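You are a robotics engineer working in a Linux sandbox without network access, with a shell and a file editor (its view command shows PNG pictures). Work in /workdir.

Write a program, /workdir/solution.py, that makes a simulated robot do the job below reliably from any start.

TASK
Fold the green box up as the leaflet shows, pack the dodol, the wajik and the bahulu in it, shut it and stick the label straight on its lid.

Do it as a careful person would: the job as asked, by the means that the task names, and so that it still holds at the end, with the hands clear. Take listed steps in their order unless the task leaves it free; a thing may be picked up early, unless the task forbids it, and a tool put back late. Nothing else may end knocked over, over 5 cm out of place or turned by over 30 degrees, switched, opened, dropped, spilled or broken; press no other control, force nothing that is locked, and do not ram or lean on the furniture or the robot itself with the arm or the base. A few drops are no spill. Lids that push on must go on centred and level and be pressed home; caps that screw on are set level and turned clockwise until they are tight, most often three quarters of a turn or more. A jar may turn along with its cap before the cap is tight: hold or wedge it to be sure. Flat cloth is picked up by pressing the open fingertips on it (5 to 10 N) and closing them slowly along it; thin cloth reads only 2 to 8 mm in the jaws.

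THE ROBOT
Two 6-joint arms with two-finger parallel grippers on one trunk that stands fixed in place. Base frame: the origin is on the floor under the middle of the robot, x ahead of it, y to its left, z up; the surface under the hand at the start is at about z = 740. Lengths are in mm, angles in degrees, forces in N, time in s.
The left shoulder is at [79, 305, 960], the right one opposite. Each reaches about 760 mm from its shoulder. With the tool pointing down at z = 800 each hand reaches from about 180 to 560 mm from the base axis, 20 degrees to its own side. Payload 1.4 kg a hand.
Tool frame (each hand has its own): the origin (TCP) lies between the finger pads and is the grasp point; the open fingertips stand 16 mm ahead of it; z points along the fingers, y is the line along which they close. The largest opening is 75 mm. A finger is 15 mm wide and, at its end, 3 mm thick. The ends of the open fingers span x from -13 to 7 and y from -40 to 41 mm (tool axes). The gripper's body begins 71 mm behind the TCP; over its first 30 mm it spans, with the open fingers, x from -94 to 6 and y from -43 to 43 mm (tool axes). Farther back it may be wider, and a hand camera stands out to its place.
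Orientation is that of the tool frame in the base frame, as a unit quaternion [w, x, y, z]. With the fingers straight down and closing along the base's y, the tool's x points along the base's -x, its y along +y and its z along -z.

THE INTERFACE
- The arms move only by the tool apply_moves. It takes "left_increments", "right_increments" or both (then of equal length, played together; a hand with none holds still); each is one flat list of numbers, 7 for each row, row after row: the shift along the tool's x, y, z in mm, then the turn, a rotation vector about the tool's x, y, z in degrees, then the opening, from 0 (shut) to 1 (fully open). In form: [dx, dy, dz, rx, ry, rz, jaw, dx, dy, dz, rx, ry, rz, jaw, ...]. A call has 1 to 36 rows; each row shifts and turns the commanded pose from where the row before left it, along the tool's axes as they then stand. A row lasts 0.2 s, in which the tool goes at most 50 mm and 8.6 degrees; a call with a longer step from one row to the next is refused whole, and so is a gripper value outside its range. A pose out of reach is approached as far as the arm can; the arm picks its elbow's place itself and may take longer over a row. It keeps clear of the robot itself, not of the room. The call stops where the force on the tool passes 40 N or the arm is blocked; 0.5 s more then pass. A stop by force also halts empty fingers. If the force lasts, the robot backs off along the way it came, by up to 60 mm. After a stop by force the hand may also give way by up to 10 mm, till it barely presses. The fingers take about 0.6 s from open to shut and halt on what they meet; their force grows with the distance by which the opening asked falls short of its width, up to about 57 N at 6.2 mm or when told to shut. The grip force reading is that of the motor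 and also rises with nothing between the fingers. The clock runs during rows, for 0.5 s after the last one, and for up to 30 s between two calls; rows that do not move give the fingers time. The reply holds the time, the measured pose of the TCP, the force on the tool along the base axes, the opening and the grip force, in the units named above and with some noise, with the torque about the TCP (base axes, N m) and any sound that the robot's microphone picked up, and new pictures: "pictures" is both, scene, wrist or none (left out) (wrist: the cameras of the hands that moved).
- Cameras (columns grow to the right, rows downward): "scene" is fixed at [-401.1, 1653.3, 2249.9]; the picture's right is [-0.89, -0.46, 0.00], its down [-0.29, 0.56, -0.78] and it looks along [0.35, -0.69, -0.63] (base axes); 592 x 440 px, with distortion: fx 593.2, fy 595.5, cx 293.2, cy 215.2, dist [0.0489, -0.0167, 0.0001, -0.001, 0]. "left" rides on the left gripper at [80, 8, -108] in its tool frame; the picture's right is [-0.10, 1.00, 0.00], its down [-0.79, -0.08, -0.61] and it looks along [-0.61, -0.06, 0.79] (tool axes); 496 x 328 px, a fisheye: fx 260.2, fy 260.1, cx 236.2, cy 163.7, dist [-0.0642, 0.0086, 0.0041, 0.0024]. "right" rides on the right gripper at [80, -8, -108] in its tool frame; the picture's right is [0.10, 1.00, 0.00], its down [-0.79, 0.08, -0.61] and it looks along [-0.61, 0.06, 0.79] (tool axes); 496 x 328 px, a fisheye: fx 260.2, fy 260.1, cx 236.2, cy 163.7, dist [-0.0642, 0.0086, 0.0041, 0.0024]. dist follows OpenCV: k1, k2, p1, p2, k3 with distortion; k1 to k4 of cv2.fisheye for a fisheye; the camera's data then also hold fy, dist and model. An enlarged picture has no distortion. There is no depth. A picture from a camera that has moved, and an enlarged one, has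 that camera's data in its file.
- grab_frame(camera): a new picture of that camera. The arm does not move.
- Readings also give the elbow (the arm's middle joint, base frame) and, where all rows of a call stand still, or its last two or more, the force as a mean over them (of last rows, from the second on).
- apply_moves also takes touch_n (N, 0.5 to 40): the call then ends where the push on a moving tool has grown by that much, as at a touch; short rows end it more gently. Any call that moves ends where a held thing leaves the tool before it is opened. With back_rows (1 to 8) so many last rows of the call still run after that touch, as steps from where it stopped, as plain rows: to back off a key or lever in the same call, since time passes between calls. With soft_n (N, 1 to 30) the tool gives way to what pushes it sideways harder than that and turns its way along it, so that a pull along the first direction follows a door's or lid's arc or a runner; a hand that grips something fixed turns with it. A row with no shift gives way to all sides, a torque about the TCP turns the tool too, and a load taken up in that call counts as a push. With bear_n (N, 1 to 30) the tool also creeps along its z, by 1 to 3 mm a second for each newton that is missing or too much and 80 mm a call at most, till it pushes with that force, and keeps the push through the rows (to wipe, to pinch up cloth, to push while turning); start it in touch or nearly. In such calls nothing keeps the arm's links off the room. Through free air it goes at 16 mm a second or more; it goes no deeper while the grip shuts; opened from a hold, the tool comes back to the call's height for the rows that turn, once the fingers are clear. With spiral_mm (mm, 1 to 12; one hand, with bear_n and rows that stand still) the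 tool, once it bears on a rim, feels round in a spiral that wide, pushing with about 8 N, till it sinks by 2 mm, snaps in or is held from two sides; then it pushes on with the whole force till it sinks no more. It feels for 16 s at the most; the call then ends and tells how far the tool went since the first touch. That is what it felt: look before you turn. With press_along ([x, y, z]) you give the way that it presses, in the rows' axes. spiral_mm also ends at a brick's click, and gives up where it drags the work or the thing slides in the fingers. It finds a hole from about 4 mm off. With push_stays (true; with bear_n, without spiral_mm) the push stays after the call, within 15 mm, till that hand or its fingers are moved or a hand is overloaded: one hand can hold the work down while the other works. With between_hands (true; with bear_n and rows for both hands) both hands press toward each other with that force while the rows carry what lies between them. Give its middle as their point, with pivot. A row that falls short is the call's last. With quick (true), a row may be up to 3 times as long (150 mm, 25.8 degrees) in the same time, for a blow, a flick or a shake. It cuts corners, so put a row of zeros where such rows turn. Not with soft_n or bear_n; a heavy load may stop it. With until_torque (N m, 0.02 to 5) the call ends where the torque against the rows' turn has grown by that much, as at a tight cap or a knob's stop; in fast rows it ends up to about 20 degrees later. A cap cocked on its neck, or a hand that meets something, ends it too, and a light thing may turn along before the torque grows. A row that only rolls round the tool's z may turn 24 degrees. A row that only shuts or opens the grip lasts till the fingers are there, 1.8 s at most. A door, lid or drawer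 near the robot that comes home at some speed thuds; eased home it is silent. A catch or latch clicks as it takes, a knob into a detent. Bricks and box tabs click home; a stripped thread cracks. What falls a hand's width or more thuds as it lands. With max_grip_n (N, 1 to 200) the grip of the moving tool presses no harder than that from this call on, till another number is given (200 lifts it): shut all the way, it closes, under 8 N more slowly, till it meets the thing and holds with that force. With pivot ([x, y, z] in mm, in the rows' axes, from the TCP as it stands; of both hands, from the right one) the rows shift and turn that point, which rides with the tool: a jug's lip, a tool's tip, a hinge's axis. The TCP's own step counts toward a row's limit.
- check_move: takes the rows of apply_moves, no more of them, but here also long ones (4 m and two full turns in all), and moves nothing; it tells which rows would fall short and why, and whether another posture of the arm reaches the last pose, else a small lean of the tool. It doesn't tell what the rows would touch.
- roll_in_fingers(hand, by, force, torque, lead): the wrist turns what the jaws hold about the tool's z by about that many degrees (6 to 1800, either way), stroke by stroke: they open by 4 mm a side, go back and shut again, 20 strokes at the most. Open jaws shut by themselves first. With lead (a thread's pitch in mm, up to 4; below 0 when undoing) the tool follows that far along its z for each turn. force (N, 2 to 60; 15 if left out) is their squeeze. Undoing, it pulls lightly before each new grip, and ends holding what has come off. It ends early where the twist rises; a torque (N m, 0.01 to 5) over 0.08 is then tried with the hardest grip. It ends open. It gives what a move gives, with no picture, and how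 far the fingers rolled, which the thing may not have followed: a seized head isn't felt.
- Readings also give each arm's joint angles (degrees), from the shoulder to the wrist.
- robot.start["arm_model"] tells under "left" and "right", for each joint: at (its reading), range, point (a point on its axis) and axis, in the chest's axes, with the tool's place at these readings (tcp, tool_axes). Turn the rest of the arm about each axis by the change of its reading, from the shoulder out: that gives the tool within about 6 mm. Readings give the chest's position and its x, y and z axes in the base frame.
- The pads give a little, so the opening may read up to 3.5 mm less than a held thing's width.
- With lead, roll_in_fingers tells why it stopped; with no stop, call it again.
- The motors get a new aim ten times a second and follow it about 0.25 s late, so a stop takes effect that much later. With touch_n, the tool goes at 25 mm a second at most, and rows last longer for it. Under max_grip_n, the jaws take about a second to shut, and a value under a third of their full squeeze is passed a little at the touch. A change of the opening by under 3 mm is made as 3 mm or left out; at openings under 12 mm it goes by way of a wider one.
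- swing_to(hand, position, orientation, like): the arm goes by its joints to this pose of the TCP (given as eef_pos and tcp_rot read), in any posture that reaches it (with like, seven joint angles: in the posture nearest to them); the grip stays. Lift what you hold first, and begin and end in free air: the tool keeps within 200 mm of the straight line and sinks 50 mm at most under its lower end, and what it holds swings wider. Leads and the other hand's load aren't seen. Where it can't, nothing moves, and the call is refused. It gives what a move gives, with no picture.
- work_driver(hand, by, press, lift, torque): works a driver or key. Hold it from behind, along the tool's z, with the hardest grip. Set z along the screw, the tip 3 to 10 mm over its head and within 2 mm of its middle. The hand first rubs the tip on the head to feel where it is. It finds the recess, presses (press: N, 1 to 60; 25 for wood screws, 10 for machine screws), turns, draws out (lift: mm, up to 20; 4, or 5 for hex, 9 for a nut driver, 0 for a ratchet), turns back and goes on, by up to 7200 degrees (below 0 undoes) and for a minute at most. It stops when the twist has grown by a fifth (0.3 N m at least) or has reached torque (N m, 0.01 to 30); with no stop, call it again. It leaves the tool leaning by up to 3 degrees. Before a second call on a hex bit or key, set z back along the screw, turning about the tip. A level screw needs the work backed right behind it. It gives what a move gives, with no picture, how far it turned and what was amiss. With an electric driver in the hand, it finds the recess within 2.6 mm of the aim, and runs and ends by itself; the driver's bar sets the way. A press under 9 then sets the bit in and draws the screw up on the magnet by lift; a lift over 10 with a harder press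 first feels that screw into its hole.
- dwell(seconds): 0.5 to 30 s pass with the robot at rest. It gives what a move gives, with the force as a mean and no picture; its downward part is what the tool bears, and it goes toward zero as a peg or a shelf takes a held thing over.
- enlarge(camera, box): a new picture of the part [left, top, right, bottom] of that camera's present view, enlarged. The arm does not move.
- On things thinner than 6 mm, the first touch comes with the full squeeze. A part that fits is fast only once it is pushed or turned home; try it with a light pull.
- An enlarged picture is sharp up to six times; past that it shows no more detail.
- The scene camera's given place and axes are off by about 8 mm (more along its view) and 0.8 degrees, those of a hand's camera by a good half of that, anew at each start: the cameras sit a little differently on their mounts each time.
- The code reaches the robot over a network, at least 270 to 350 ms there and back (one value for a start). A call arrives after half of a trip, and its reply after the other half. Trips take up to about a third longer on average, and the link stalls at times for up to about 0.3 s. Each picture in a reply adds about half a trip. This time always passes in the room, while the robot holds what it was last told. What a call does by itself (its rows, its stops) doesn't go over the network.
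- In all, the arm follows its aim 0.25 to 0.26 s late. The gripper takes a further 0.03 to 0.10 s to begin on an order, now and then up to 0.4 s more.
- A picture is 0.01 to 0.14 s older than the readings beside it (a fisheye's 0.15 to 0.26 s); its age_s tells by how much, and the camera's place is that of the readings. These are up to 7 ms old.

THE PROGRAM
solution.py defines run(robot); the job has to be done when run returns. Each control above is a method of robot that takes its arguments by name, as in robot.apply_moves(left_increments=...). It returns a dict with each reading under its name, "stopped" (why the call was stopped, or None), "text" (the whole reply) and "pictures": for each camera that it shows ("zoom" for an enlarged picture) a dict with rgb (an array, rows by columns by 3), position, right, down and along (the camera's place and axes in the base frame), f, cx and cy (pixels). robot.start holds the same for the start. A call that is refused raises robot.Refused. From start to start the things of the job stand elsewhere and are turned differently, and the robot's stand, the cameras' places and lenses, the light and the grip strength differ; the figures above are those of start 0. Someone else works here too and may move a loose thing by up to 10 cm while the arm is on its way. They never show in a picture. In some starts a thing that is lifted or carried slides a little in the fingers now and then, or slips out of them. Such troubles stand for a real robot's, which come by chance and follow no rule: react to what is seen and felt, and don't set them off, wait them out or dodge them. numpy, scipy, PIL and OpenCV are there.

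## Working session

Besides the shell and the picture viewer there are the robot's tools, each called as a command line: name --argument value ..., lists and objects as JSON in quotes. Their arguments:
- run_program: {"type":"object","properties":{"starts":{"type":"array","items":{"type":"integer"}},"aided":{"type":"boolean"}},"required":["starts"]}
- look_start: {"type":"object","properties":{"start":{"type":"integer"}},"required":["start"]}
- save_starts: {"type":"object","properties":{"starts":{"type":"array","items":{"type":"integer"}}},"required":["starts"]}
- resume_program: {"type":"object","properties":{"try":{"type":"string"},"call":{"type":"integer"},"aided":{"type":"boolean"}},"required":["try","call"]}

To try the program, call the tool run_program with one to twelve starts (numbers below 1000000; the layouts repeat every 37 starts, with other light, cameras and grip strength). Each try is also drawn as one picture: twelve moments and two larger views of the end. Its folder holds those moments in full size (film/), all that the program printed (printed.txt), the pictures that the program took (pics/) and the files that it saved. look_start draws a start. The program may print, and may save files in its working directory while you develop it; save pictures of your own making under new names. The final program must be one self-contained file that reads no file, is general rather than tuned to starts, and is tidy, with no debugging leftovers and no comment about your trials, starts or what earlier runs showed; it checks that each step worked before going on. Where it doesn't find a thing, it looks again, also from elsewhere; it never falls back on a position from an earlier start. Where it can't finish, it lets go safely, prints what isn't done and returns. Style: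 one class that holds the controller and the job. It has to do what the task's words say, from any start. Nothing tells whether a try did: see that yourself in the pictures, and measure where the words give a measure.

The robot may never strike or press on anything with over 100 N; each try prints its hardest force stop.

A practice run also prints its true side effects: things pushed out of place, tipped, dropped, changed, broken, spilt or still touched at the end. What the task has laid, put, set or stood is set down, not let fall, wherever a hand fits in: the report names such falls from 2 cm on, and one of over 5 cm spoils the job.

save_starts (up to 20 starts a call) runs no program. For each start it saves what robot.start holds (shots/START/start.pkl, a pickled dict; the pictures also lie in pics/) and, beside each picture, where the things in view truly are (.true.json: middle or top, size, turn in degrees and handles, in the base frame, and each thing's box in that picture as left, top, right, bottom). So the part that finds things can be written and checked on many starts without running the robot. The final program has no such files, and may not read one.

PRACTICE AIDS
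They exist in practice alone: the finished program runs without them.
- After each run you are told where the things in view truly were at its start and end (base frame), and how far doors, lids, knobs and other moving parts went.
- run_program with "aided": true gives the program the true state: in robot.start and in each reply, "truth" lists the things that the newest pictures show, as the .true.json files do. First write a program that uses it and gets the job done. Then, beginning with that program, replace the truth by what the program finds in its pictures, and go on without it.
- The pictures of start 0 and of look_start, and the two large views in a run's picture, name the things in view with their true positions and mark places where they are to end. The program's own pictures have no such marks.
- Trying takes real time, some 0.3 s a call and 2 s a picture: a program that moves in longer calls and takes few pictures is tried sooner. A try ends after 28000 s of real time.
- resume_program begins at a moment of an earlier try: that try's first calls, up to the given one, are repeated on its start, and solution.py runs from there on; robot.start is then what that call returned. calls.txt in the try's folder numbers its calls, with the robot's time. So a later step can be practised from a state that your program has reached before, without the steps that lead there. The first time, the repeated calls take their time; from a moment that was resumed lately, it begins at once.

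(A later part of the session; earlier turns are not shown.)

View /workdir/v/m.png

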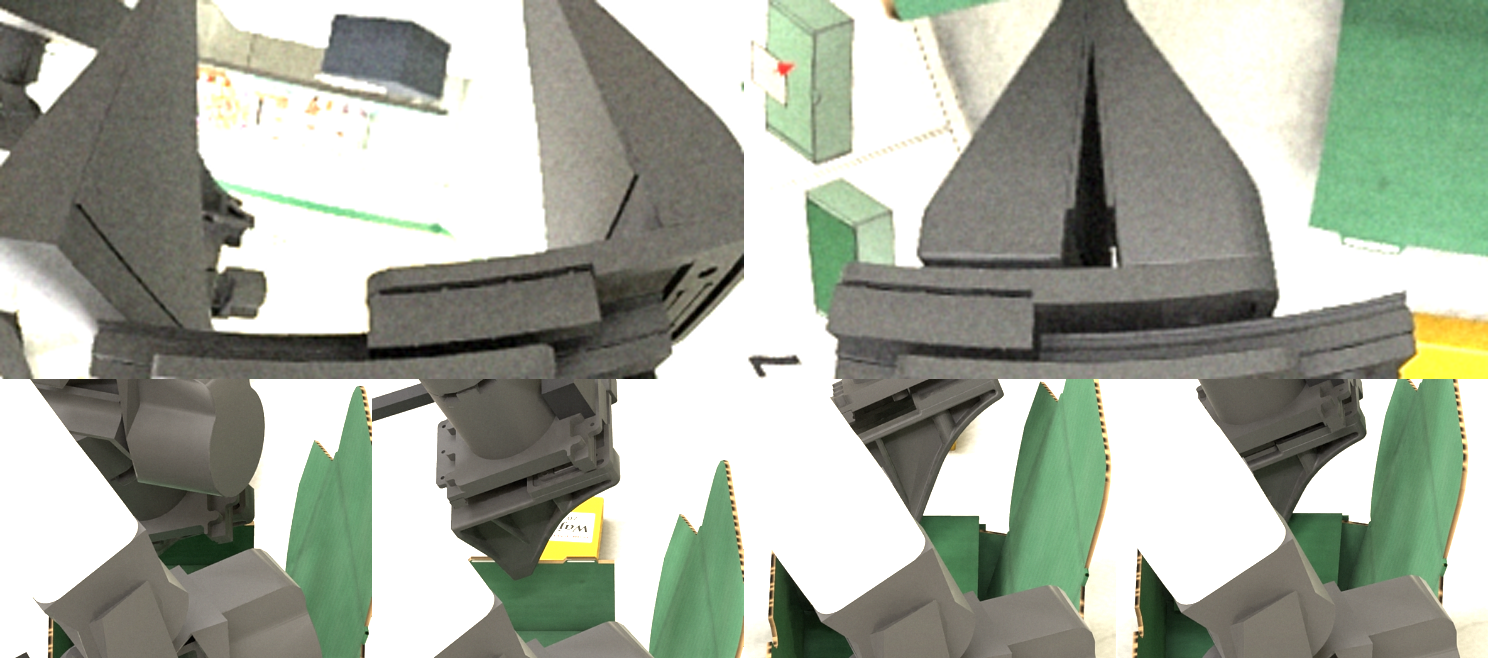

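```bash
cd /workdir; cat > /tmp/t3.py <<'E'
exec(open('/workdir/ckl.py').read()); p=ck('028_start13',19)
import builtins; pr=builtins.print
np.set_printoptions(precision=1,suppress=True)
a=p.arms['left']
for place,f,share in ((planar(476,-62,-102),30,.4),(planar(476,-62,-102),32,.4),(planar(486,-61,-109),31,.35),(planar(486,-61,-109),24,0),(planar(486,-61,-109),28,0)):
    goal=place@placed(aimed(-Z*cos(52)+Y*sin(52),-Y),-X*95-32*Y+Z*(WALL+5),PALM)
    q=p.motor_angles('left',goal)[0]; push=p.torques(a,q,place[:3,:3]@(share*Y-Z)*f,PALM); d=push*(SOFTNESS+GIVE)
    e=six(inv(p.chain(a,q)[0]@shift(0,0,-TIP))@p.chain(a,q+d)[0]@shift(0,0,-TIP))
    pr(f,share,push,d,norm(e[:3]),norm(e[3:]),p.torques(a,q))
E
timeout 100 python3 /tmp/t3.py
python3 - <<'E'
s=open('/workdir/ex/x7.py').read()
a=s.index("    go(s, h, [pal(s, 14, 24, 0, 40"); b=s.index("def _try")
s=s[:a]+'''    LONGEST_LAG = 300
    go(s, h, [pal(s, 16, 24, 0, 40, -18, rows=3), pal(s, 10, 24, 0, rows=3)], 'lean'); track(s)
    go(s, h, [pal(s, 8, 0, 0, rows=6)], 'shut', max_grip_n=200); track(s)
    go(s, h, [pal(s, 8, 16, 0, rows=3), pal(s, 8, 0, 0, rows=6)], 'shut'); track(s)
    go(s, h, [pal(s, 8, 22, 0, out=4, rows=5), to(rows=2)], 'out'); track(s)
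    go(s, h, [pal(s, 0, 22, 2, out=4, share=0, rows=3), pal(s, 0, 22, 8, out=4, share=0, rows=3)], 'touch'); track(s)
    for f in (14, 18, 21, 24, 27, 30):
        go(s, h, [pal(s, 0, 22, f, out=4, share=.3, rows=3)], f'f{f}'); track(s)
        s.wait(3); brief(s, ' held', h)
    for w in (18, 14, 24, 10, 18):
        go(s, h, [to(jaw=w, rows=6)], f'w{w}'); s.wait(2); brief(s, ' held', h)
'''+s[b:]
s=s.replace("share=.28, **more):","share=.28, out=0, **more):").replace("y=-32","y=-26").replace("-X * 95 + y * Y","-X * (95 + max(jaw - 10, 0) / 2 * bool(out)) + y * Y")
s=s.replace("force=B[:3, :3] @ (share * Y - Z) * force, **more)","force=B[:3, :3] @ ((share * Y - Z) * force - X * out), **more)")
open('/workdir/ex/x7.py','w').write(s)
E
./mk.sh x7; timeout 300 python3 smoke.py runs/028_start13/ck19_call234.pkl 400
```

```text
30 0.4 [-2.2 12.3  4.6  1.6 -0.  -0. ] [-1.8  9.2  3.5  9.8 -0.2 -0.2] 22.58779919106191 151.28159681706424 [ 0.  10.   4.4  1.3 -0.1 -0. ]
32 0.4 [-2.3 13.2  5.   1.7 -0.  -0. ] [-1.9  9.8  3.7 10.4 -0.2 -0.2] 24.093489267138327 160.99610771177188 [ 0.  10.   4.4  1.3 -0.1 -0. ]
31 0.35 [-1.3 13.4  5.5  1.9 -0.  -0. ] [-1.  10.   4.2 11.6 -0.2 -0.2] 25.851087444922474 173.71886680518054 [ 0.  10.4  4.6  1.3 -0.1 -0. ]
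24 0 [ 0.  11.6  6.9  2.7 -0.2 -0. ] [ 0.   8.7  5.2 15.9 -1.  -0.1] 29.8236695871588 185.07888643063117 [ 0.  10.4  4.6  1.3 -0.1 -0. ]
28 0 [ 0.  13.5  8.   3.1 -0.2 -0. ] [ 0.  10.1  6.1 18.6 -1.2 -0.1] 34.793971784333245 214.05801468733705 [ 0.  10.4  4.6  1.3 -0.1 -0. ]
  43.  -88.2] lag 15 F[-0.3 -0.7 -0.7] w18.0 g0 B464,-62,-103 front=76.9 back=78.4 lo=49.7 lt=0.5 li=53.7
[270] leave tip[-96.1  43.  105.6] z[ -1.5  77.9 -62.7] lag 16 F[-0.3 -0.7 -0.7] w30.0 g0 B464,-62,-103 front=76.9 back=78.4 lo=49.7 lt=0.5 li=53.7
[273] end tip[-96.1  43.  105.6] z[ -1.5  77.9 -62.7] lag 16 F[-0.3 -0.7 -0.7] w30.0 g0 B464,-62,-103 front=76.9 back=78.4 lo=49.7 lt=0.5 li=53.7
```

resume_program --try "028_start13" --call 234 --aided true

```text
start 13: the program ran to its end; ended at 890 s after 41 calls; force stops 0; side effects: raya box right back ear is still touched; picture: runs/032_start13/film.png
truly, at the start (base frame, mm): green box middle [419.0, 20.0, 741.0], turned 156.0 degrees; dodol middle [578.0, 381.0, 749.0], turned 107.0 degrees; green box inside top [417.0, 17.0, 743.0], turned 156.0 degrees; wajik middle [562.0, 247.0, 749.0], turned 161.0 degrees; bahulu middle [400.0, 222.0, 749.0], turned 97.0 degrees; label middle [435.0, -444.0, 815.0], turned -57.0 degrees; green box lid middle [351.0, -135.0, 741.0], turned to -0.0 degrees (shut 90.0, open 0.0); green box right lid wing middle [250.0, -91.0, 741.0], turned to 0.0 degrees (shut 90.0, open 0.0); green box back wall middle [384.0, -58.0, 741.0], turned to -0.0 degrees (shut 90.0, open 0.0); green box tuck flap middle [319.0, -209.0, 741.0], turned to -0.0 degrees (shut 90.0, open 0.0); green box right back ear middle [276.0, -9.0, 741.0], turned to 0.0 degrees (shut 90.0, open 0.0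); green box right front ear middle [344.0, 145.0, 741.0], turned to -0.0 degrees (shut 90.0, open 0.0); green box left lid wing middle [452.0, -179.0, 741.0], turned to 0.0 degrees (shut 90.0, open 0.0); green box front wall middle [453.0, 98.0, 741.0], turned to 0.0 degrees (shut 90.0, open 0.0); green box left back ear middle [494.0, -104.0, 741.0], turned to 0.0 degrees (shut 90.0, open 0.0); green box right outer wall middle [300.0, 72.0, 741.0], turned to -0.0 degrees (shut 90.0, open 0.0)
truly, at the end (base frame, mm): green box middle [478.0, -74.0, 741.0], turned -111.0 degrees; dodol middle [578.0, 381.0, 749.0], turned 107.0 degrees; green box inside top [482.0, -76.0, 743.0], turned -111.0 degrees; wajik middle [562.0, 247.0, 749.0], turned 161.0 degrees; bahulu middle [400.0, 222.0, 749.0], turned 97.0 degrees; label middle [435.0, -444.0, 815.0], turned -57.0 degrees; green box left lid wing middle [586.0, 3.0, 855.0], turned to 0.6 degrees (shut 90.0, open 0.0); green box right back ear middle [477.0, -184.0, 775.0], turned to 69.9 degrees (shut 90.0, open 0.0); green box right front ear middle [409.0, -156.0, 775.0], turned to 75.3 degrees (shut 90.0, open 0.0); green box right outer wall middle [432.0, -196.0, 742.0], turned to 0.3 degrees (shut 90.0, open 0.0); green box left inner wall middle [518.0, 31.0, 810.0], turned to 73.2 degrees (shut 90.0, open 0.0); green box right wall top middle [420.0, -228.0, 742.0], turned to 0.6 degrees (shut 90.0, open 0.0); green box left wall top middle [528.0, 57.0, 793.0], turned to 31.5 degrees (shut 90.0, open 0.0); green box right inner wall middle [409.0, -257.0, 756.0], turned to 25.8 degrees (shut 90.0, open 0.0); green box right lid wing middle [508.0, -203.0, 855.0], turned to 1.2 degrees (shut 90.0, open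 0.0); green box left outer wall middle [520.0, 37.0, 766.0], turned to 49.4 degrees (shut 90.0, open 0.0)
truly, parts that move: green box lid turns from 90 (shut) to 0 (open) degrees: -0 at the start, -0 to -0 on the way, -0 at the end; green box right lid wing turns from 90 (shut) to 0 (open) degrees: 0 at the start, 0 to 1.2 on the way, 1.2 at the end; green box back wall turns from 90 (shut) to 0 (open) degrees: -0 at the start, -0 to -0 on the way, -0 at the end; green box tuck flap turns from 90 (shut) to 0 (open) degrees: -0 at the start, -0 to -0 on the way, -0 at the end; green box right back ear turns from 90 (shut) to 0 (open) degrees: 0 at the start, 0 to 69.9 on the way, 69.9 at the end; green box right front ear turns from 90 (shut) to 0 (open) degrees: -0 at the start, -0 to 75.6 on the way, 75.3 at the end; green box left lid wing turns from 90 (shut) to 0 (open) degrees: 0 at the start, 0 to 0.6 on the way, 0.6 at the end; green box front wall turns from 90 (shut) to 0 (open) degrees: 0 at the start, 0 to 0 on the way, 0 at the end
```

```bash
cd /workdir; cut -c1-230 runs/032_start13/out.txt | sed 's/front=76.9 back=78.4//'
```

```text
=== roll left by left t=778.2 cost -73 along [ 3.7  5.  -7.8] box [ 464.7  -57.1 -102.2] 
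  look left [236] hits 216 0.85 misfit 0 place [ 464.6  -56.9 -102.1]  lbe=75(95)~1.0 0.1s
[240] over tip[-94.4  18.8  49.8] z[ 34.9  48.9 -80. ] lag 17 F[-0.4 -1.9  2.1] w66.2 g0 B464,-62,-103  lo=79.3 lt=8.9 li=104.9
   STOPPED stopped in row 7 (left hand): the held thing left the tool; the commanded pose is now the measured one
[242] down tip[-86.7  27.2  51.4] z[  1.2  52.9 -84.9] lag 38 F[-0.6 -2.6  9.6] w19.2 g5 B464,-67,-103  lo=90.4 lt=17.4 li=127.9
[243] lean tip[-90.   44.3  44. ] z[  1.5  80.1 -59.9] lag 8 F[-0.6 -4.   5.2] w22.5 g5 B470,-68,-105  lo=90.4 lt=26.1 li=125.4
[244] shut tip[-93.6  45.6  42.5] z[  0.5  80.3 -59.5] lag 17 F[-4.  -7.3  7.2] w15.0 g35 B477,-69,-107  lo=90.4 lt=39.5 li=124.6
[245] shut tip[-94.7  45.4  39.5] z[  0.3  79.7 -60.4] lag 18 F[-2.8 -5.   6.1] w11.3 g35 B481,-70,-109  lo=90.5 lt=48.4 li=124.2
[246] out tip[-93.6  43.6  34.7] z[  3.   79.4 -60.8] lag 35 F[ 2.7 -2.9  1.1] w22.3 g1 B481,-70,-109  lo=90.1 lt=39.3 li=121.5
[247] touch tip[-92.   47.6  26.9] z[  4.   80.  -59.8] lag 83 F[ 3.5 -2.1 10.3] w22.3 g2 B481,-70,-109  lo=90.1 lt=41.8 li=121.0
[248] f14 tip[-91.7  47.5  26.4] z[  3.9  80.1 -59.8] lag 102 F[ 5.3 -5.1 14.8] w22.0 g1 B481,-70,-109  lo=90.0 lt=43.3 li=119.8
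[249]  held tip[-91.8  47.6  26.3] z[  3.9  80.1 -59.8] lag 102 F[ 4.3 -5.5 15.6] w21.8 g0 B481,-70,-109  lo=89.9 lt=45.4 li=118.3
[250] f18 tip[-91.7  47.7  25.9] z[  3.8  79.9 -60. ] lag 124 F[ 4.6 -5.8 19.5] w21.7 g0 B481,-70,-109  lo=89.9 lt=46.4 li=117.4
[251]  held tip[-91.7  47.7  25.8] z[  3.8  79.9 -60. ] lag 124 F[ 4.5 -4.5 19. ] w21.6 g0 B481,-70,-109  lo=89.7 lt=49.0 li=115.0
[252] f21 tip[-91.7  47.2  25. ] z[  4.   79.9 -60. ] lag 139 F[ 5.3 -7.4 22. ] w21.6 g0 B481,-70,-109  lo=89.7 lt=50.6 li=113.5
[253]  held tip[-91.5  47.3  24.8] z[  4.   79.9 -60. ] lag 139 F[ 4.4 -5.8 20.7] w21.6 g0 B481,-70,-109  lo=89.4 lt=55.3 li=109.0
   STOPPED stopped in row 3 (left hand): the arm was blocked (hand on something outside); the commanded pose is now the measured one
SNAG the arm stopped: stopped in row 3 (left hand): the arm was blocked (hand on something outside); the commanded pose is no
[254] f24 tip[-91.4  50.5  28.9] z[  4.4  81.  -58.5] lag 5 F[ 0.9 -0.   0.6] w22.0 g1 B483,-71,-109  lo=89.4 lt=55.8 li=107.8
[255]  held tip[-91.7  47.9  28.7] z[  4.4  80.9 -58.6] lag 5 F[ 0.4 -0.8  1.6] w22.0 g0 B482,-70,-109  lo=89.5 lt=52.5 li=110.7
   STOPPED stopped in row 5 (left hand): the arm was blocked (hand on something outside); the commanded pose is now the measured one
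SNAG the arm stopped: stopped in row 5 (left hand): the arm was blocked (hand on something outside); the commanded pose is no
[256] f27 tip[-93.5  48.8  28.4] z[  3.   81.1 -58.4] lag 6 F[-0.5 -2.1  4. ] w22.0 g1 B484,-70,-109  lo=89.5 lt=53.2 li=110.0
[257]  held tip[-92.2  48.2  28.5] z[  2.9  81.  -58.6] lag 6 F[ 0.5 -1.6  1. ] w21.8 g0 B484,-70,-109  lo=89.5 lt=53.1 li=110.2
   STOPPED stopped in row 6 (left hand): the arm was blocked (hand on something outside); the commanded pose is now the measured one
SNAG the arm stopped: stopped in row 6 (left hand): the arm was blocked (hand on something outside); the commanded pose is no
[258] f30 tip[-93.5  47.9  27.4] z[  2.8  80.5 -59.2] lag 6 F[-1.4 -1.7  2.2] w22.0 g1 B485,-69,-109  lo=89.6 lt=51.5 li=111.7
[259]  held tip[-92.   47.4  27.4] z[  2.7  80.4 -59.4] lag 7 F[-0.7 -3.6  2.5] w21.8 g0 B485,-69,-109  lo=89.6 lt=51.5 li=111.8
[260] w18 tip[-91.9  47.3  27.5] z[  2.8  80.1 -59.7] lag 0 F[ 0.5 -1.5  0.9] w16.4 g2 B484,-71,-109  lo=90.3 lt=47.8 li=121.3
[261]  held tip[-91.9  47.4  27.4] z[  2.8  80.1 -59.7] lag 0 F[ 0.1 -1.9  0.6] w16.4 g2 B484,-71,-109  lo=90.3 lt=48.0 li=121.2
[262] w14 tip[-91.4  47.4  27.6] z[  2.4  80.1 -59.8] lag 1 F[-0.2 -0.3  2. ] w13.2 g3 B483,-72,-109  lo=90.4 lt=52.6 li=120.8
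[263]  held tip[-91.4  47.4  27.5] z[  2.4  80.1 -59.8] lag 1 F[-0.  -1.6  1.5] w13.0 g2 B483,-72,-109  lo=90.4 lt=53.2 li=120.5
[264] w24 tip[-91.4  47.9  27.8] z[  2.8  80.1 -59.7] lag 1 F[ 0.2 -1.6  2.6] w23.9 g0 B485,-68,-109  lo=89.5 lt=47.3 li=113.5
[265]  held tip[-91.4  48.   27.7] z[  2.8  80.1 -59.7] lag 1 F[-0.4 -1.9  1.3] w24.1 g1 B485,-68,-109  lo=89.5 lt=47.3 li=113.5
   STOPPED stopped in row 2 (left hand): the held thing left the tool; the commanded pose is now the measured one
[267] w10 tip[-92.8  48.1  28. ] z[  2.1  80.3 -59.5] lag 1 F[1.5 0.7 0.3] w8.3 g45 B481,-72,-110  lo=90.4 lt=56.8 li=122.6
[268]  held tip[-92.9  48.1  28. ] z[  2.2  80.3 -59.6] lag 1 F[ 0.4 -0.1  1. ] w8.3 g47 B481,-71,-110  lo=90.4 lt=57.0 li=122.4
[269] w18 tip[-91.9  48.6  28.6] z[  2.6  80.6 -59.1] lag 2 F[-0.1 -0.1  0.3] w18.3 g0 B483,-69,-110  lo=89.9 lt=50.3 li=117.1
[270]  held tip[-91.9  48.6  28.6] z[  2.6  80.6 -59.1] lag 2 F[-0.3  0.6  0.3] w18.3 g1 B483,-69,-110  lo=89.9 lt=50.3 li=117.1
[271] after tip[-91.9  48.6  28.6] z[  2.6  80.6 -59.1] lag 2 F[0.8 0.7 0.2] w18.3 g1 B483,-69,-110  lo=89.9 lt=50.3 li=117.1
[272] leave tip[-94.7  42.2 108.7] z[  0.3  78.5 -61.9] lag 14 F[ 0.2 -1.7 -0.4] w30.2 g0 B478,-78,-110  lo=50.0 lt=31.5 li=73.4
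[275] end tip[-93.   42.4 110. ] z[  0.3  78.8 -61.6] lag 12 F[ 0.1 -0.5 -0.2] w30.2 g0 B478,-74,-111  lo=49.4 lt=31.5 li=73.2
```

```bash
cd /workdir
python3 - <<'E'
s=open('/workdir/ex/x7.py').read()
a=s.index("    LONGEST_LAG = 300\n"); b=s.index("def _try")
s=s[:a]+'''    LONGEST_LAG = 138
    go(s, h, [pal(s, 16, 24, 0, 40, -18, rows=3), pal(s, 10, 24, 0, rows=3)], 'lean'); track(s)
    go(s, h, [pal(s, 8, 0, 0, rows=6)], 'shut', max_grip_n=200); track(s)
    for _ in range(3):
        if s.width(h) > 9: go(s, h, [pal(s, 6, s.width(h) + 6, 0, rows=3), pal(s, 6, 0, 0, rows=6)], 'shut'); track(s)
    go(s, h, [pal(s, 6, 13, 0, rows=4)], 'loose'); track(s)
    go(s, h, [pal(s, 0, 13, 2, share=0, rows=2), pal(s, 0, 13, 8, share=0, rows=3)], 'touch'); track(s)
    go(s, h, [pal(s, 0, 13, 27, share=.42, rows=6)], 'press'); say('   push', s.arms[h].push)
    for k in range(3): s.wait(4); brief(s, ' held', h)
    for w in (9.5, 13, 9.5, 14, 10.5, 14, 9):
        go(s, h, [to(jaw=w, rows=6)], f'w{w}'); s.wait(4); brief(s, ' held', h)
    for out in (-4, 4, -4, 0):
        go(s, h, [pal(s, 0, 9.5, 27, share=.42, out=out, rows=3)], f'out{out}'); s.wait(2); brief(s, ' held', h)
    s.robot.grab_frame(camera='left'); s.robot.grab_frame(camera='right'); s.wait(.5); brief(s, ' seen', h)
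'''+s[b:]
s=s.replace("-X * (95 + max(jaw - 10, 0) / 2 * bool(out))","-X * 95")
open('/workdir/ex/x7.py','w').write(s)
E
./mk.sh x7; timeout 300 python3 smoke.py runs/028_start13/ck19_call234.pkl 400
```

```text
2  53.9 -83.2] lag 16 F[-0.3 -0.7 -0.7] w9.0 g0 B464,-62,-103 front=76.9 back=78.4 lo=49.7 lt=0.5 li=53.7
[276] leave tip[-96.9  43.  105.6] z[ -1.5  77.9 -62.7] lag 16 F[-0.3 -0.7 -0.7] w30.0 g0 B464,-62,-103 front=76.9 back=78.4 lo=49.7 lt=0.5 li=53.7
[279] end tip[-96.9  43.  105.6] z[ -1.5  77.9 -62.7] lag 16 F[-0.3 -0.7 -0.7] w30.0 g0 B464,-62,-103 front=76.9 back=78.4 lo=49.7 lt=0.5 li=53.7
```

resume_program --try "028_start13" --call 234 --aided true

```text
start 13: the program ran to its end; ended at 909 s after 45 calls; force stops 0; side effects: none; picture: runs/033_start13/film.png
truly, at the start (base frame, mm): green box middle [419.0, 20.0, 741.0], turned 156.0 degrees; dodol middle [578.0, 381.0, 749.0], turned 107.0 degrees; green box inside top [417.0, 17.0, 743.0], turned 156.0 degrees; wajik middle [562.0, 247.0, 749.0], turned 161.0 degrees; bahulu middle [400.0, 222.0, 749.0], turned 97.0 degrees; label middle [435.0, -444.0, 815.0], turned -57.0 degrees; green box lid middle [351.0, -135.0, 741.0], turned to -0.0 degrees (shut 90.0, open 0.0); green box right lid wing middle [250.0, -91.0, 741.0], turned to 0.0 degrees (shut 90.0, open 0.0); green box back wall middle [384.0, -58.0, 741.0], turned to -0.0 degrees (shut 90.0, open 0.0); green box tuck flap middle [319.0, -209.0, 741.0], turned to -0.0 degrees (shut 90.0, open 0.0); green box right back ear middle [276.0, -9.0, 741.0], turned to 0.0 degrees (shut 90.0, open 0.0); green box right front ear middle [344.0, 145.0, 741.0], turned to -0.0 degrees (shut 90.0, open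 0.0); green box left lid wing middle [452.0, -179.0, 741.0], turned to 0.0 degrees (shut 90.0, open 0.0); green box front wall middle [453.0, 98.0, 741.0], turned to 0.0 degrees (shut 90.0, open 0.0); green box left back ear middle [494.0, -104.0, 741.0], turned to 0.0 degrees (shut 90.0, open 0.0); green box right outer wall middle [300.0, 72.0, 741.0], turned to -0.0 degrees (shut 90.0, open 0.0)
truly, at the end (base frame, mm): green box middle [466.0, -59.0, 741.0], turned -99.0 degrees; green box inside top [470.0, -60.0, 743.0], turned -99.0 degrees; wajik middle [562.0, 247.0, 749.0], turned 161.0 degrees; bahulu middle [400.0, 222.0, 749.0], turned 97.0 degrees; label middle [435.0, -444.0, 815.0], turned -57.0 degrees; green box left lid wing middle [584.0, 33.0, 847.0], turned to -1.5 degrees (shut 90.0, open 0.0); green box right front ear middle [414.0, -153.0, 775.0], turned to 75.5 degrees (shut 90.0, open 0.0); green box right outer wall middle [445.0, -187.0, 742.0], turned to 0.0 degrees (shut 90.0, open 0.0); green box right back ear middle [495.0, -169.0, 778.0], turned to 67.8 degrees (shut 90.0, open 0.0); green box right wall top middle [440.0, -222.0, 742.0], turned to 0.6 degrees (shut 90.0, open 0.0); green box left back ear middle [528.0, 35.0, 778.0], turned to 70.1 degrees (shut 90.0, open 0.0); green box right inner wall middle [435.0, -253.0, 755.0], turned to 25.9 degrees (shut 90.0, open 0.0); green box left inner wall middle [486.0, 65.0, 824.0], turned to 66.0 degrees (shut 90.0, open 0.0); green box lid middle [566.0, -75.0, 847.0], turned to -0.8 degrees (shut 90.0, open 0.0); green box left wall top middle [488.0, 78.0, 794.0], turned to 1.5 degrees (shut 90.0, open 0.0); green box back wall middle [532.0, -70.0, 770.0], turned to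 66.1 degrees (shut 90.0, open 0.0)
truly, parts that move: green box lid turns from 90 (shut) to 0 (open) degrees: -0 at the start, -0.8 to -0 on the way, -0.8 at the end; green box right lid wing turns from 90 (shut) to 0 (open) degrees: 0 at the start, 0 to 1.2 on the way, 1.2 at the end; green box back wall turns from 90 (shut) to 0 (open) degrees: -0 at the start, -0 to 66.1 on the way, 66.1 at the end; green box tuck flap turns from 90 (shut) to 0 (open) degrees: -0 at the start, -0 to -0 on the way, -0 at the end; green box right back ear turns from 90 (shut) to 0 (open) degrees: 0 at the start, 0 to 67.9 on the way, 67.8 at the end; green box right front ear turns from 90 (shut) to 0 (open) degrees: -0 at the start, -0 to 75.6 on the way, 75.5 at the end; green box left lid wing turns from 90 (shut) to 0 (open) degrees: 0 at the start, -1.5 to 0.6 on the way, -1.5 at the end; green box front wall turns from 90 (shut) to 0 (open) degrees: 0 at the start, 0 to 0 on the way, 0 at the end
```

```bash
cd /workdir; cut -c1-230 runs/033_start13/out.txt | sed 's/front=76.9 back=78.4//'
```

```text
=== roll left by left t=778.2 cost -73 along [ 3.7  5.  -7.8] box [ 464.7  -57.1 -102.2] 
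  look left [236] hits 215 0.83 misfit 1 place [ 464.9  -57.  -102. ]  lbe=75(95)~1.0 0.1s
[240] over tip[-94.7  18.6  50.1] z[ 34.6  49.  -80. ] lag 17 F[0.3 0.8 3. ] w66.2 g0 B464,-62,-103  lo=79.7 lt=9.0 li=104.9
[241] down tip[-81.7  24.   56.6] z[  4.1  50.2 -86.4] lag 43 F[-2.2 -5.  14.6] w29.7 g52 B465,-62,-103  lo=94.5 lt=-8.0 li=121.1
[242] lean tip[-83.5  61.3  64.3] z[  2.6  83.9 -54.4] lag 33 F[-0.8 -0.9  5.6] w24.9 g3 B485,-66,-110  lo=93.0 lt=3.8 li=112.0
[243] shut tip[-88.   66.7  65.8] z[  0.3  85.4 -52.1] lag 50 F[ 0.3 -1.7  5.6] w0.0 g43 B488,-67,-111  lo=66.6 lt=6.1 li=105.9
[244] loose tip[-85.9  66.6  63.1] z[  1.5  85.1 -52.5] lag 49 F[ 0.7 -3.   5.7] w13.2 g0 B488,-67,-111  lo=64.4 lt=5.6 li=106.6
   STOPPED stopped in row 5 (left hand): the arm was blocked (hand on something outside); the commanded pose is now the measured one
SNAG the arm stopped: stopped in row 5 (left hand): the arm was blocked (hand on something outside); the commanded pose is no
[245] touch tip[-84.2  77.8  71.9] z[  2.1  88.3 -46.9] lag 2 F[0.  0.2 1.2] w13.0 g0 B489,-66,-111  lo=64.3 lt=4.7 li=97.9
   STOPPED stopped in row 7 (left hand): the arm was blocked (hand on something outside); the commanded pose is now the measured one
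SNAG the arm stopped: stopped in row 7 (left hand): the arm was blocked (hand on something outside); the commanded pose is no
[246] press tip[-83.4  72.2  64.1] z[  3.7  88.6 -46.1] lag 4 F[-1.  -0.5  0.5] w13.0 g0 B484,-64,-111  lo=63.6 lt=5.8 li=103.7
   push [0. 0. 0. 0. 0. 0.]
[247]  held tip[-83.2  71.   62.2] z[  3.7  88.2 -47. ] lag 2 F[-0.6 -1.2  2.1] w13.0 g0 B483,-63,-111  lo=62.8 lt=5.9 li=105.8
[248]  held tip[-83.1  71.1  62. ] z[  3.7  88.1 -47.2] lag 2 F[ 0.4 -1.7  1. ] w13.0 g0 B483,-63,-111  lo=62.8 lt=5.9 li=105.9
[249]  held tip[-83.1  71.1  62. ] z[  3.7  88.1 -47.2] lag 2 F[ 0.  -0.9  0.6] w13.0 g0 B483,-63,-111  lo=62.8 lt=5.9 li=105.9
[250] w9.5 tip[-82.3  71.   62.3] z[  3.6  87.9 -47.6] lag 2 F[-0.7 -0.6  0.9] w9.9 g0 B483,-63,-111  lo=61.6 lt=5.9 li=106.3
[251]  held tip[-82.3  71.1  62.3] z[  3.7  87.8 -47.7] lag 2 F[-0.3 -1.5  0.7] w9.9 g0 B483,-63,-111  lo=61.6 lt=5.9 li=106.2
[252] w13 tip[-82.9  71.1  62.1] z[  3.4  87.7 -47.9] lag 2 F[-0.1 -1.2 -0.3] w13.0 g0 B482,-63,-111  lo=62.3 lt=5.9 li=106.0
[253]  held tip[-82.9  71.3  62.2] z[  3.4  87.7 -47.9] lag 2 F[-0.6 -0.6  0.6] w13.0 g0 B482,-63,-111  lo=62.3 lt=5.9 li=105.9
[254] w9.5 tip[-82.7  71.2  62.2] z[  3.6  87.7 -47.9] lag 2 F[-0.6 -0.3  0.8] w9.9 g0 B482,-63,-111  lo=61.1 lt=5.9 li=106.3
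[255]  held tip[-82.7  71.3  62.2] z[  3.6  87.7 -47.9] lag 2 F[ 0.1 -0.3  0.6] w9.9 g0 B482,-63,-111  lo=61.1 lt=5.9 li=106.3
[256] w14 tip[-82.5  71.3  62.1] z[  3.4  87.7 -47.9] lag 2 F[ 0.3 -0.8  0.1] w14.0 g0 B482,-63,-111  lo=61.9 lt=5.9 li=106.0
[257]  held tip[-82.5  71.3  62.1] z[  3.4  87.7 -47.9] lag 2 F[-0.2 -0.7  0.7] w14.0 g0 B482,-63,-111  lo=61.9 lt=5.9 li=106.0
[258] w10.5 tip[-82.4  71.5  62.1] z[  3.6  87.7 -47.9] lag 2 F[ 0.3 -0.6  0.9] w9.9 g0 B482,-63,-111  lo=60.5 lt=6.0 li=106.4
[259]  held tip[-82.4  71.5  62.1] z[  3.9  87.6 -48. ] lag 2 F[ 0.3 -1.1  0.8] w9.9 g0 B482,-63,-111  lo=60.5 lt=6.0 li=106.4
[260] w14 tip[-82.4  71.5  62.1] z[  3.6  87.7 -47.9] lag 2 F[-1.   0.5  2. ] w14.0 g0 B482,-63,-111  lo=61.3 lt=5.9 li=106.1
[261]  held tip[-82.4  71.5  62. ] z[  3.6  87.7 -47.9] lag 2 F[0.8 0.5 0.8] w14.0 g0 B482,-63,-111  lo=61.3 lt=5.9 li=106.1
[262] w9 tip[-82.5  71.7  62.3] z[  3.5  87.7 -47.9] lag 2 F[-0.2 -0.2  0.2] w8.1 g0 B482,-63,-111  lo=59.5 lt=6.0 li=106.5
[263]  held tip[-82.4  71.8  62.3] z[  3.5  87.7 -47.9] lag 2 F[ 0.2 -0.9  0.5] w8.0 g0 B482,-63,-111  lo=59.5 lt=6.0 li=106.5
   STOPPED stopped in row 6 (left hand): the arm was blocked (hand on something outside); the commanded pose is now the measured one
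SNAG the arm stopped: stopped in row 6 (left hand): the arm was blocked (hand on something outside); the commanded pose is no
[264] out-4 tip[-77.9  76.2  62.8] z[  4.3  88.4 -46.5] lag 4 F[-0.8 -1.4  1.6] w8.0 g0 B484,-63,-112  lo=62.6 lt=5.6 li=104.2
[265]  held tip[-77.7  75.7  61.7] z[  4.3  88.1 -47. ] lag 3 F[-0.4 -0.4  0.5] w8.0 g0 B483,-63,-112  lo=62.3 lt=5.7 li=105.2
   STOPPED stopped in row 7 (left hand): the arm was blocked (hand on something outside); the commanded pose is now the measured one
SNAG the arm stopped: stopped in row 7 (left hand): the arm was blocked (hand on something outside); the commanded pose is no
[266] out4 tip[-81.2  76.3  63.2] z[  4.2  89.3 -44.8] lag 5 F[-0.5 -1.3  1.5] w8.0 g0 B482,-62,-112  lo=61.9 lt=5.7 li=103.6
[267]  held tip[-81.3  74.7  61. ] z[  3.9  88.7 -46. ] lag 3 F[ 0.3 -1.3  1.2] w8.0 g0 B481,-62,-112  lo=61.2 lt=5.9 li=105.9
   STOPPED stopped in row 6 (left hand): the arm was blocked (hand on something outside); the commanded pose is now the measured one
SNAG the arm stopped: stopped in row 6 (left hand): the arm was blocked (hand on something outside); the commanded pose is no
[268] out-4 tip[-77.7  77.2  62.2] z[  4.9  88.8 -45.8] lag 4 F[-1.1 -1.4  2.3] w8.0 g0 B481,-61,-113  lo=62.0 lt=5.7 li=104.0
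[269]  held tip[-77.9  76.   60.5] z[  4.7  88.2 -46.8] lag 2 F[-1.6 -1.   1. ] w8.0 g0 B481,-61,-113  lo=61.4 lt=5.8 li=105.7
   STOPPED stopped in row 6 (left hand): the arm was blocked (hand on something outside); the commanded pose is now the measured one
SNAG the arm stopped: stopped in row 6 (left hand): the arm was blocked (hand on something outside); the commanded pose is no
[270] out0 tip[-79.3  77.   63. ] z[  4.8  89.5 -44.4] lag 4 F[ 0.2 -1.2  0.7] w8.0 g0 B480,-61,-113  lo=61.4 lt=5.7 li=103.5
[271]  held tip[-79.5  75.3  60.8] z[  4.6  88.9 -45.6] lag 2 F[-0.4 -1.8  2.1] w8.0 g0 B479,-61,-113  lo=60.6 lt=5.9 li=106.0
[274]  seen tip[-79.5  75.2  60.7] z[  4.7  88.8 -45.8] lag 2 F[ 0.5 -1.9  1.5] w8.0 g0 B479,-61,-113  lo=60.6 lt=5.9 li=106.0
[275] after tip[-79.5  75.3  60.7] z[  4.7  88.8 -45.8] lag 2 F[ 0.  -1.6  1.2] w8.0 g0 B479,-61,-113  lo=60.6 lt=5.9 li=106.0
[276] leave tip[-95.3  39.1  98.3] z[ -1.1  75.  -66.1] lag 24 F[ 0.5  1.2 -1.2] w30.0 g0 B466,-59,-99  lo=60.6 lt=1.5 li=66.0
[279] end tip[-96.2  39.6  99.1] z[ -1.   75.  -66.1] lag 23 F[-0.1 -0.9 -1. ] w30.0 g0 B466,-59,-99 front=76.9 back=66.1 lo=51.9 lt=1.5 li=66.0
```

```bash
cd /workdir; cat > /tmp/p3.py <<'E'
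from ed import edit
edit('01_const.py', ("PALM = np.array([5.0, 0, -83])", "PALM = np.array([8.4, 0, -81.7])"), ("LONGEST_LAG = 98.0", "LONGEST_LAG = 132.0"))
edit('40_fold.py', (("    def roll_step(self, side):", "    def flap_steps("), '''    def roll_step(self, side):
        """One finger rolls the inner wall in and the other backs the outer wall. The hand leans along
        the wall so far that its palm then bears on the wall's top and presses the tabs home."""
        name, outer = side + " inner", side + " outer"
        panel, fold, start = self.panels[name], self.flap_angle(name), self.angles[outer]
        lean, tilt = choices((44, 48, 52), (25, 15))
        turns = aimed(-Z * cos(lean[:, None]) + Y * sin(lean[:, None]), -Y)
        spot = -30 - (turns @ PALM)[:, 1]

        def at(a, bent, radius, jaw, share, push=0, down=0, clear=0, up=0, **more):
            angles = {outer: a, **self.flap_at(name, bent)}
            frame = self.folded(angles)[name]
            point = carry(frame, panel.hinge * X + panel.way * radius + Y * spot[:, None])
            tip = np.array([6.3, -SIDE[side] * (jaw / 2 + 2.7 * (a + bent < 170)), 0])
            goal = placed(spin(panel.axis, -tilt * share) @ turns, point + panel.way * clear + Z * up, tip)
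            return to(goal, jaw=jaw, angles=angles, at=tip, force=frame[:3, 2] * push - Z * down, **more)

        def palm(up, jaw, down=0, **more):
            goal = placed(turns, panel.way * 95 - 30 * Y + Z * (WALL + 5 + up), PALM)
            return to(goal, jaw=jaw, angles={outer: 90, **self.flap_at(name, 180), "front": 90}, at=PALM,
                      force=0.4 * Y * max(down - 4, 0) - Z * down, **more)

        step = self.step(
            "roll " + side, self.roll, (lean - 44) / 2 + (25 - tilt) / 3, self.side_wall(side), True,
            above=[at(start, fold, 38, 66, 1, clear=14, up=45)],
            over=[at(start, fold, 38, 66, 1, clear=14), at((start + 80) / 2, fold + 8, 38, 66, 1, 0.6),
                  at(80, max(fold + 16, 60), 38, 66, 1, 1), at(85, max(fold + 20, 80), 38, 66, 1, 1.6), at(88, 100, 38, 66, 1, 2)],
            down=[at(90, 106, 40, 50, 1, down=3, rows=3), at(90, 120, 45, 48, 0.5, down=4, rows=2), at(90, 135, 52, 45, 0.2, down=5, rows=3),
                  at(90, 144, 56, 41, 0, down=5, rows=3), to(rows=2)],
            squeeze=[at(90, 154, 50, 30, 0, down=3, rows=2), at(90, 165, 47, 20, 0, down=3, rows=2), palm(5, 0, 2, rows=5)],
            press=[palm(4, 13, rows=3), palm(0, 13, 4, rows=2), palm(0, 13, RIDGE_PRESS, rows=7)],
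            leave=[palm(0, 13, rows=5), palm(4, 30, rows=2), palm(80, 30)])
        step.after = {outer: 90, **self.flap_at(name, 180)}
        step.mishaps = [{outer: 51, side + " top": top, name: 72} for top in (12, 35, 50)]
        return self.steadied(step, side)

    def roll(self, job):
        self.begin(job)
        self.hold(job)
        for phase in ("over", "down", "squeeze", "press", "leave"):
            self.play(job, phase, max_grip_n=200)
        self.end(job)

'''))
E
PYTHONPATH=. python3 /tmp/p3.py; ./mk.sh x2; cd sim; cat s2.py | head -50; grep -n "latch\|tab\|slot" *.py | head -20
```

```text
from tr import *
state, place, n = eval(sys.argv[1]), eval(sys.argv[2]), int(sys.argv[3])
p, r = fresh(9, state, place, int(os.environ.get('SEED', 0)))
for i in range(n):
    p.advance([(0, p.roll_step(os.environ.get('SIDE','left')))])
    if p.now('left top') > 70: break
keep(r)
par.py:19:        e = m.equality(h + ' tab').id
sim.py:29:        X_ = '<geom name="table#" type="plane" pos="0 0 .74" size="2 2 .1" friction=".55 .005 .0001" contype="1" conaffinity="7"/>'
sim.py:78:        for h in HANDS: eq += f'<connect name="{h} tab" body1="{h} inner" body2="floor" anchor="0 0 0" active="false" solref=".005 1"/>'
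```

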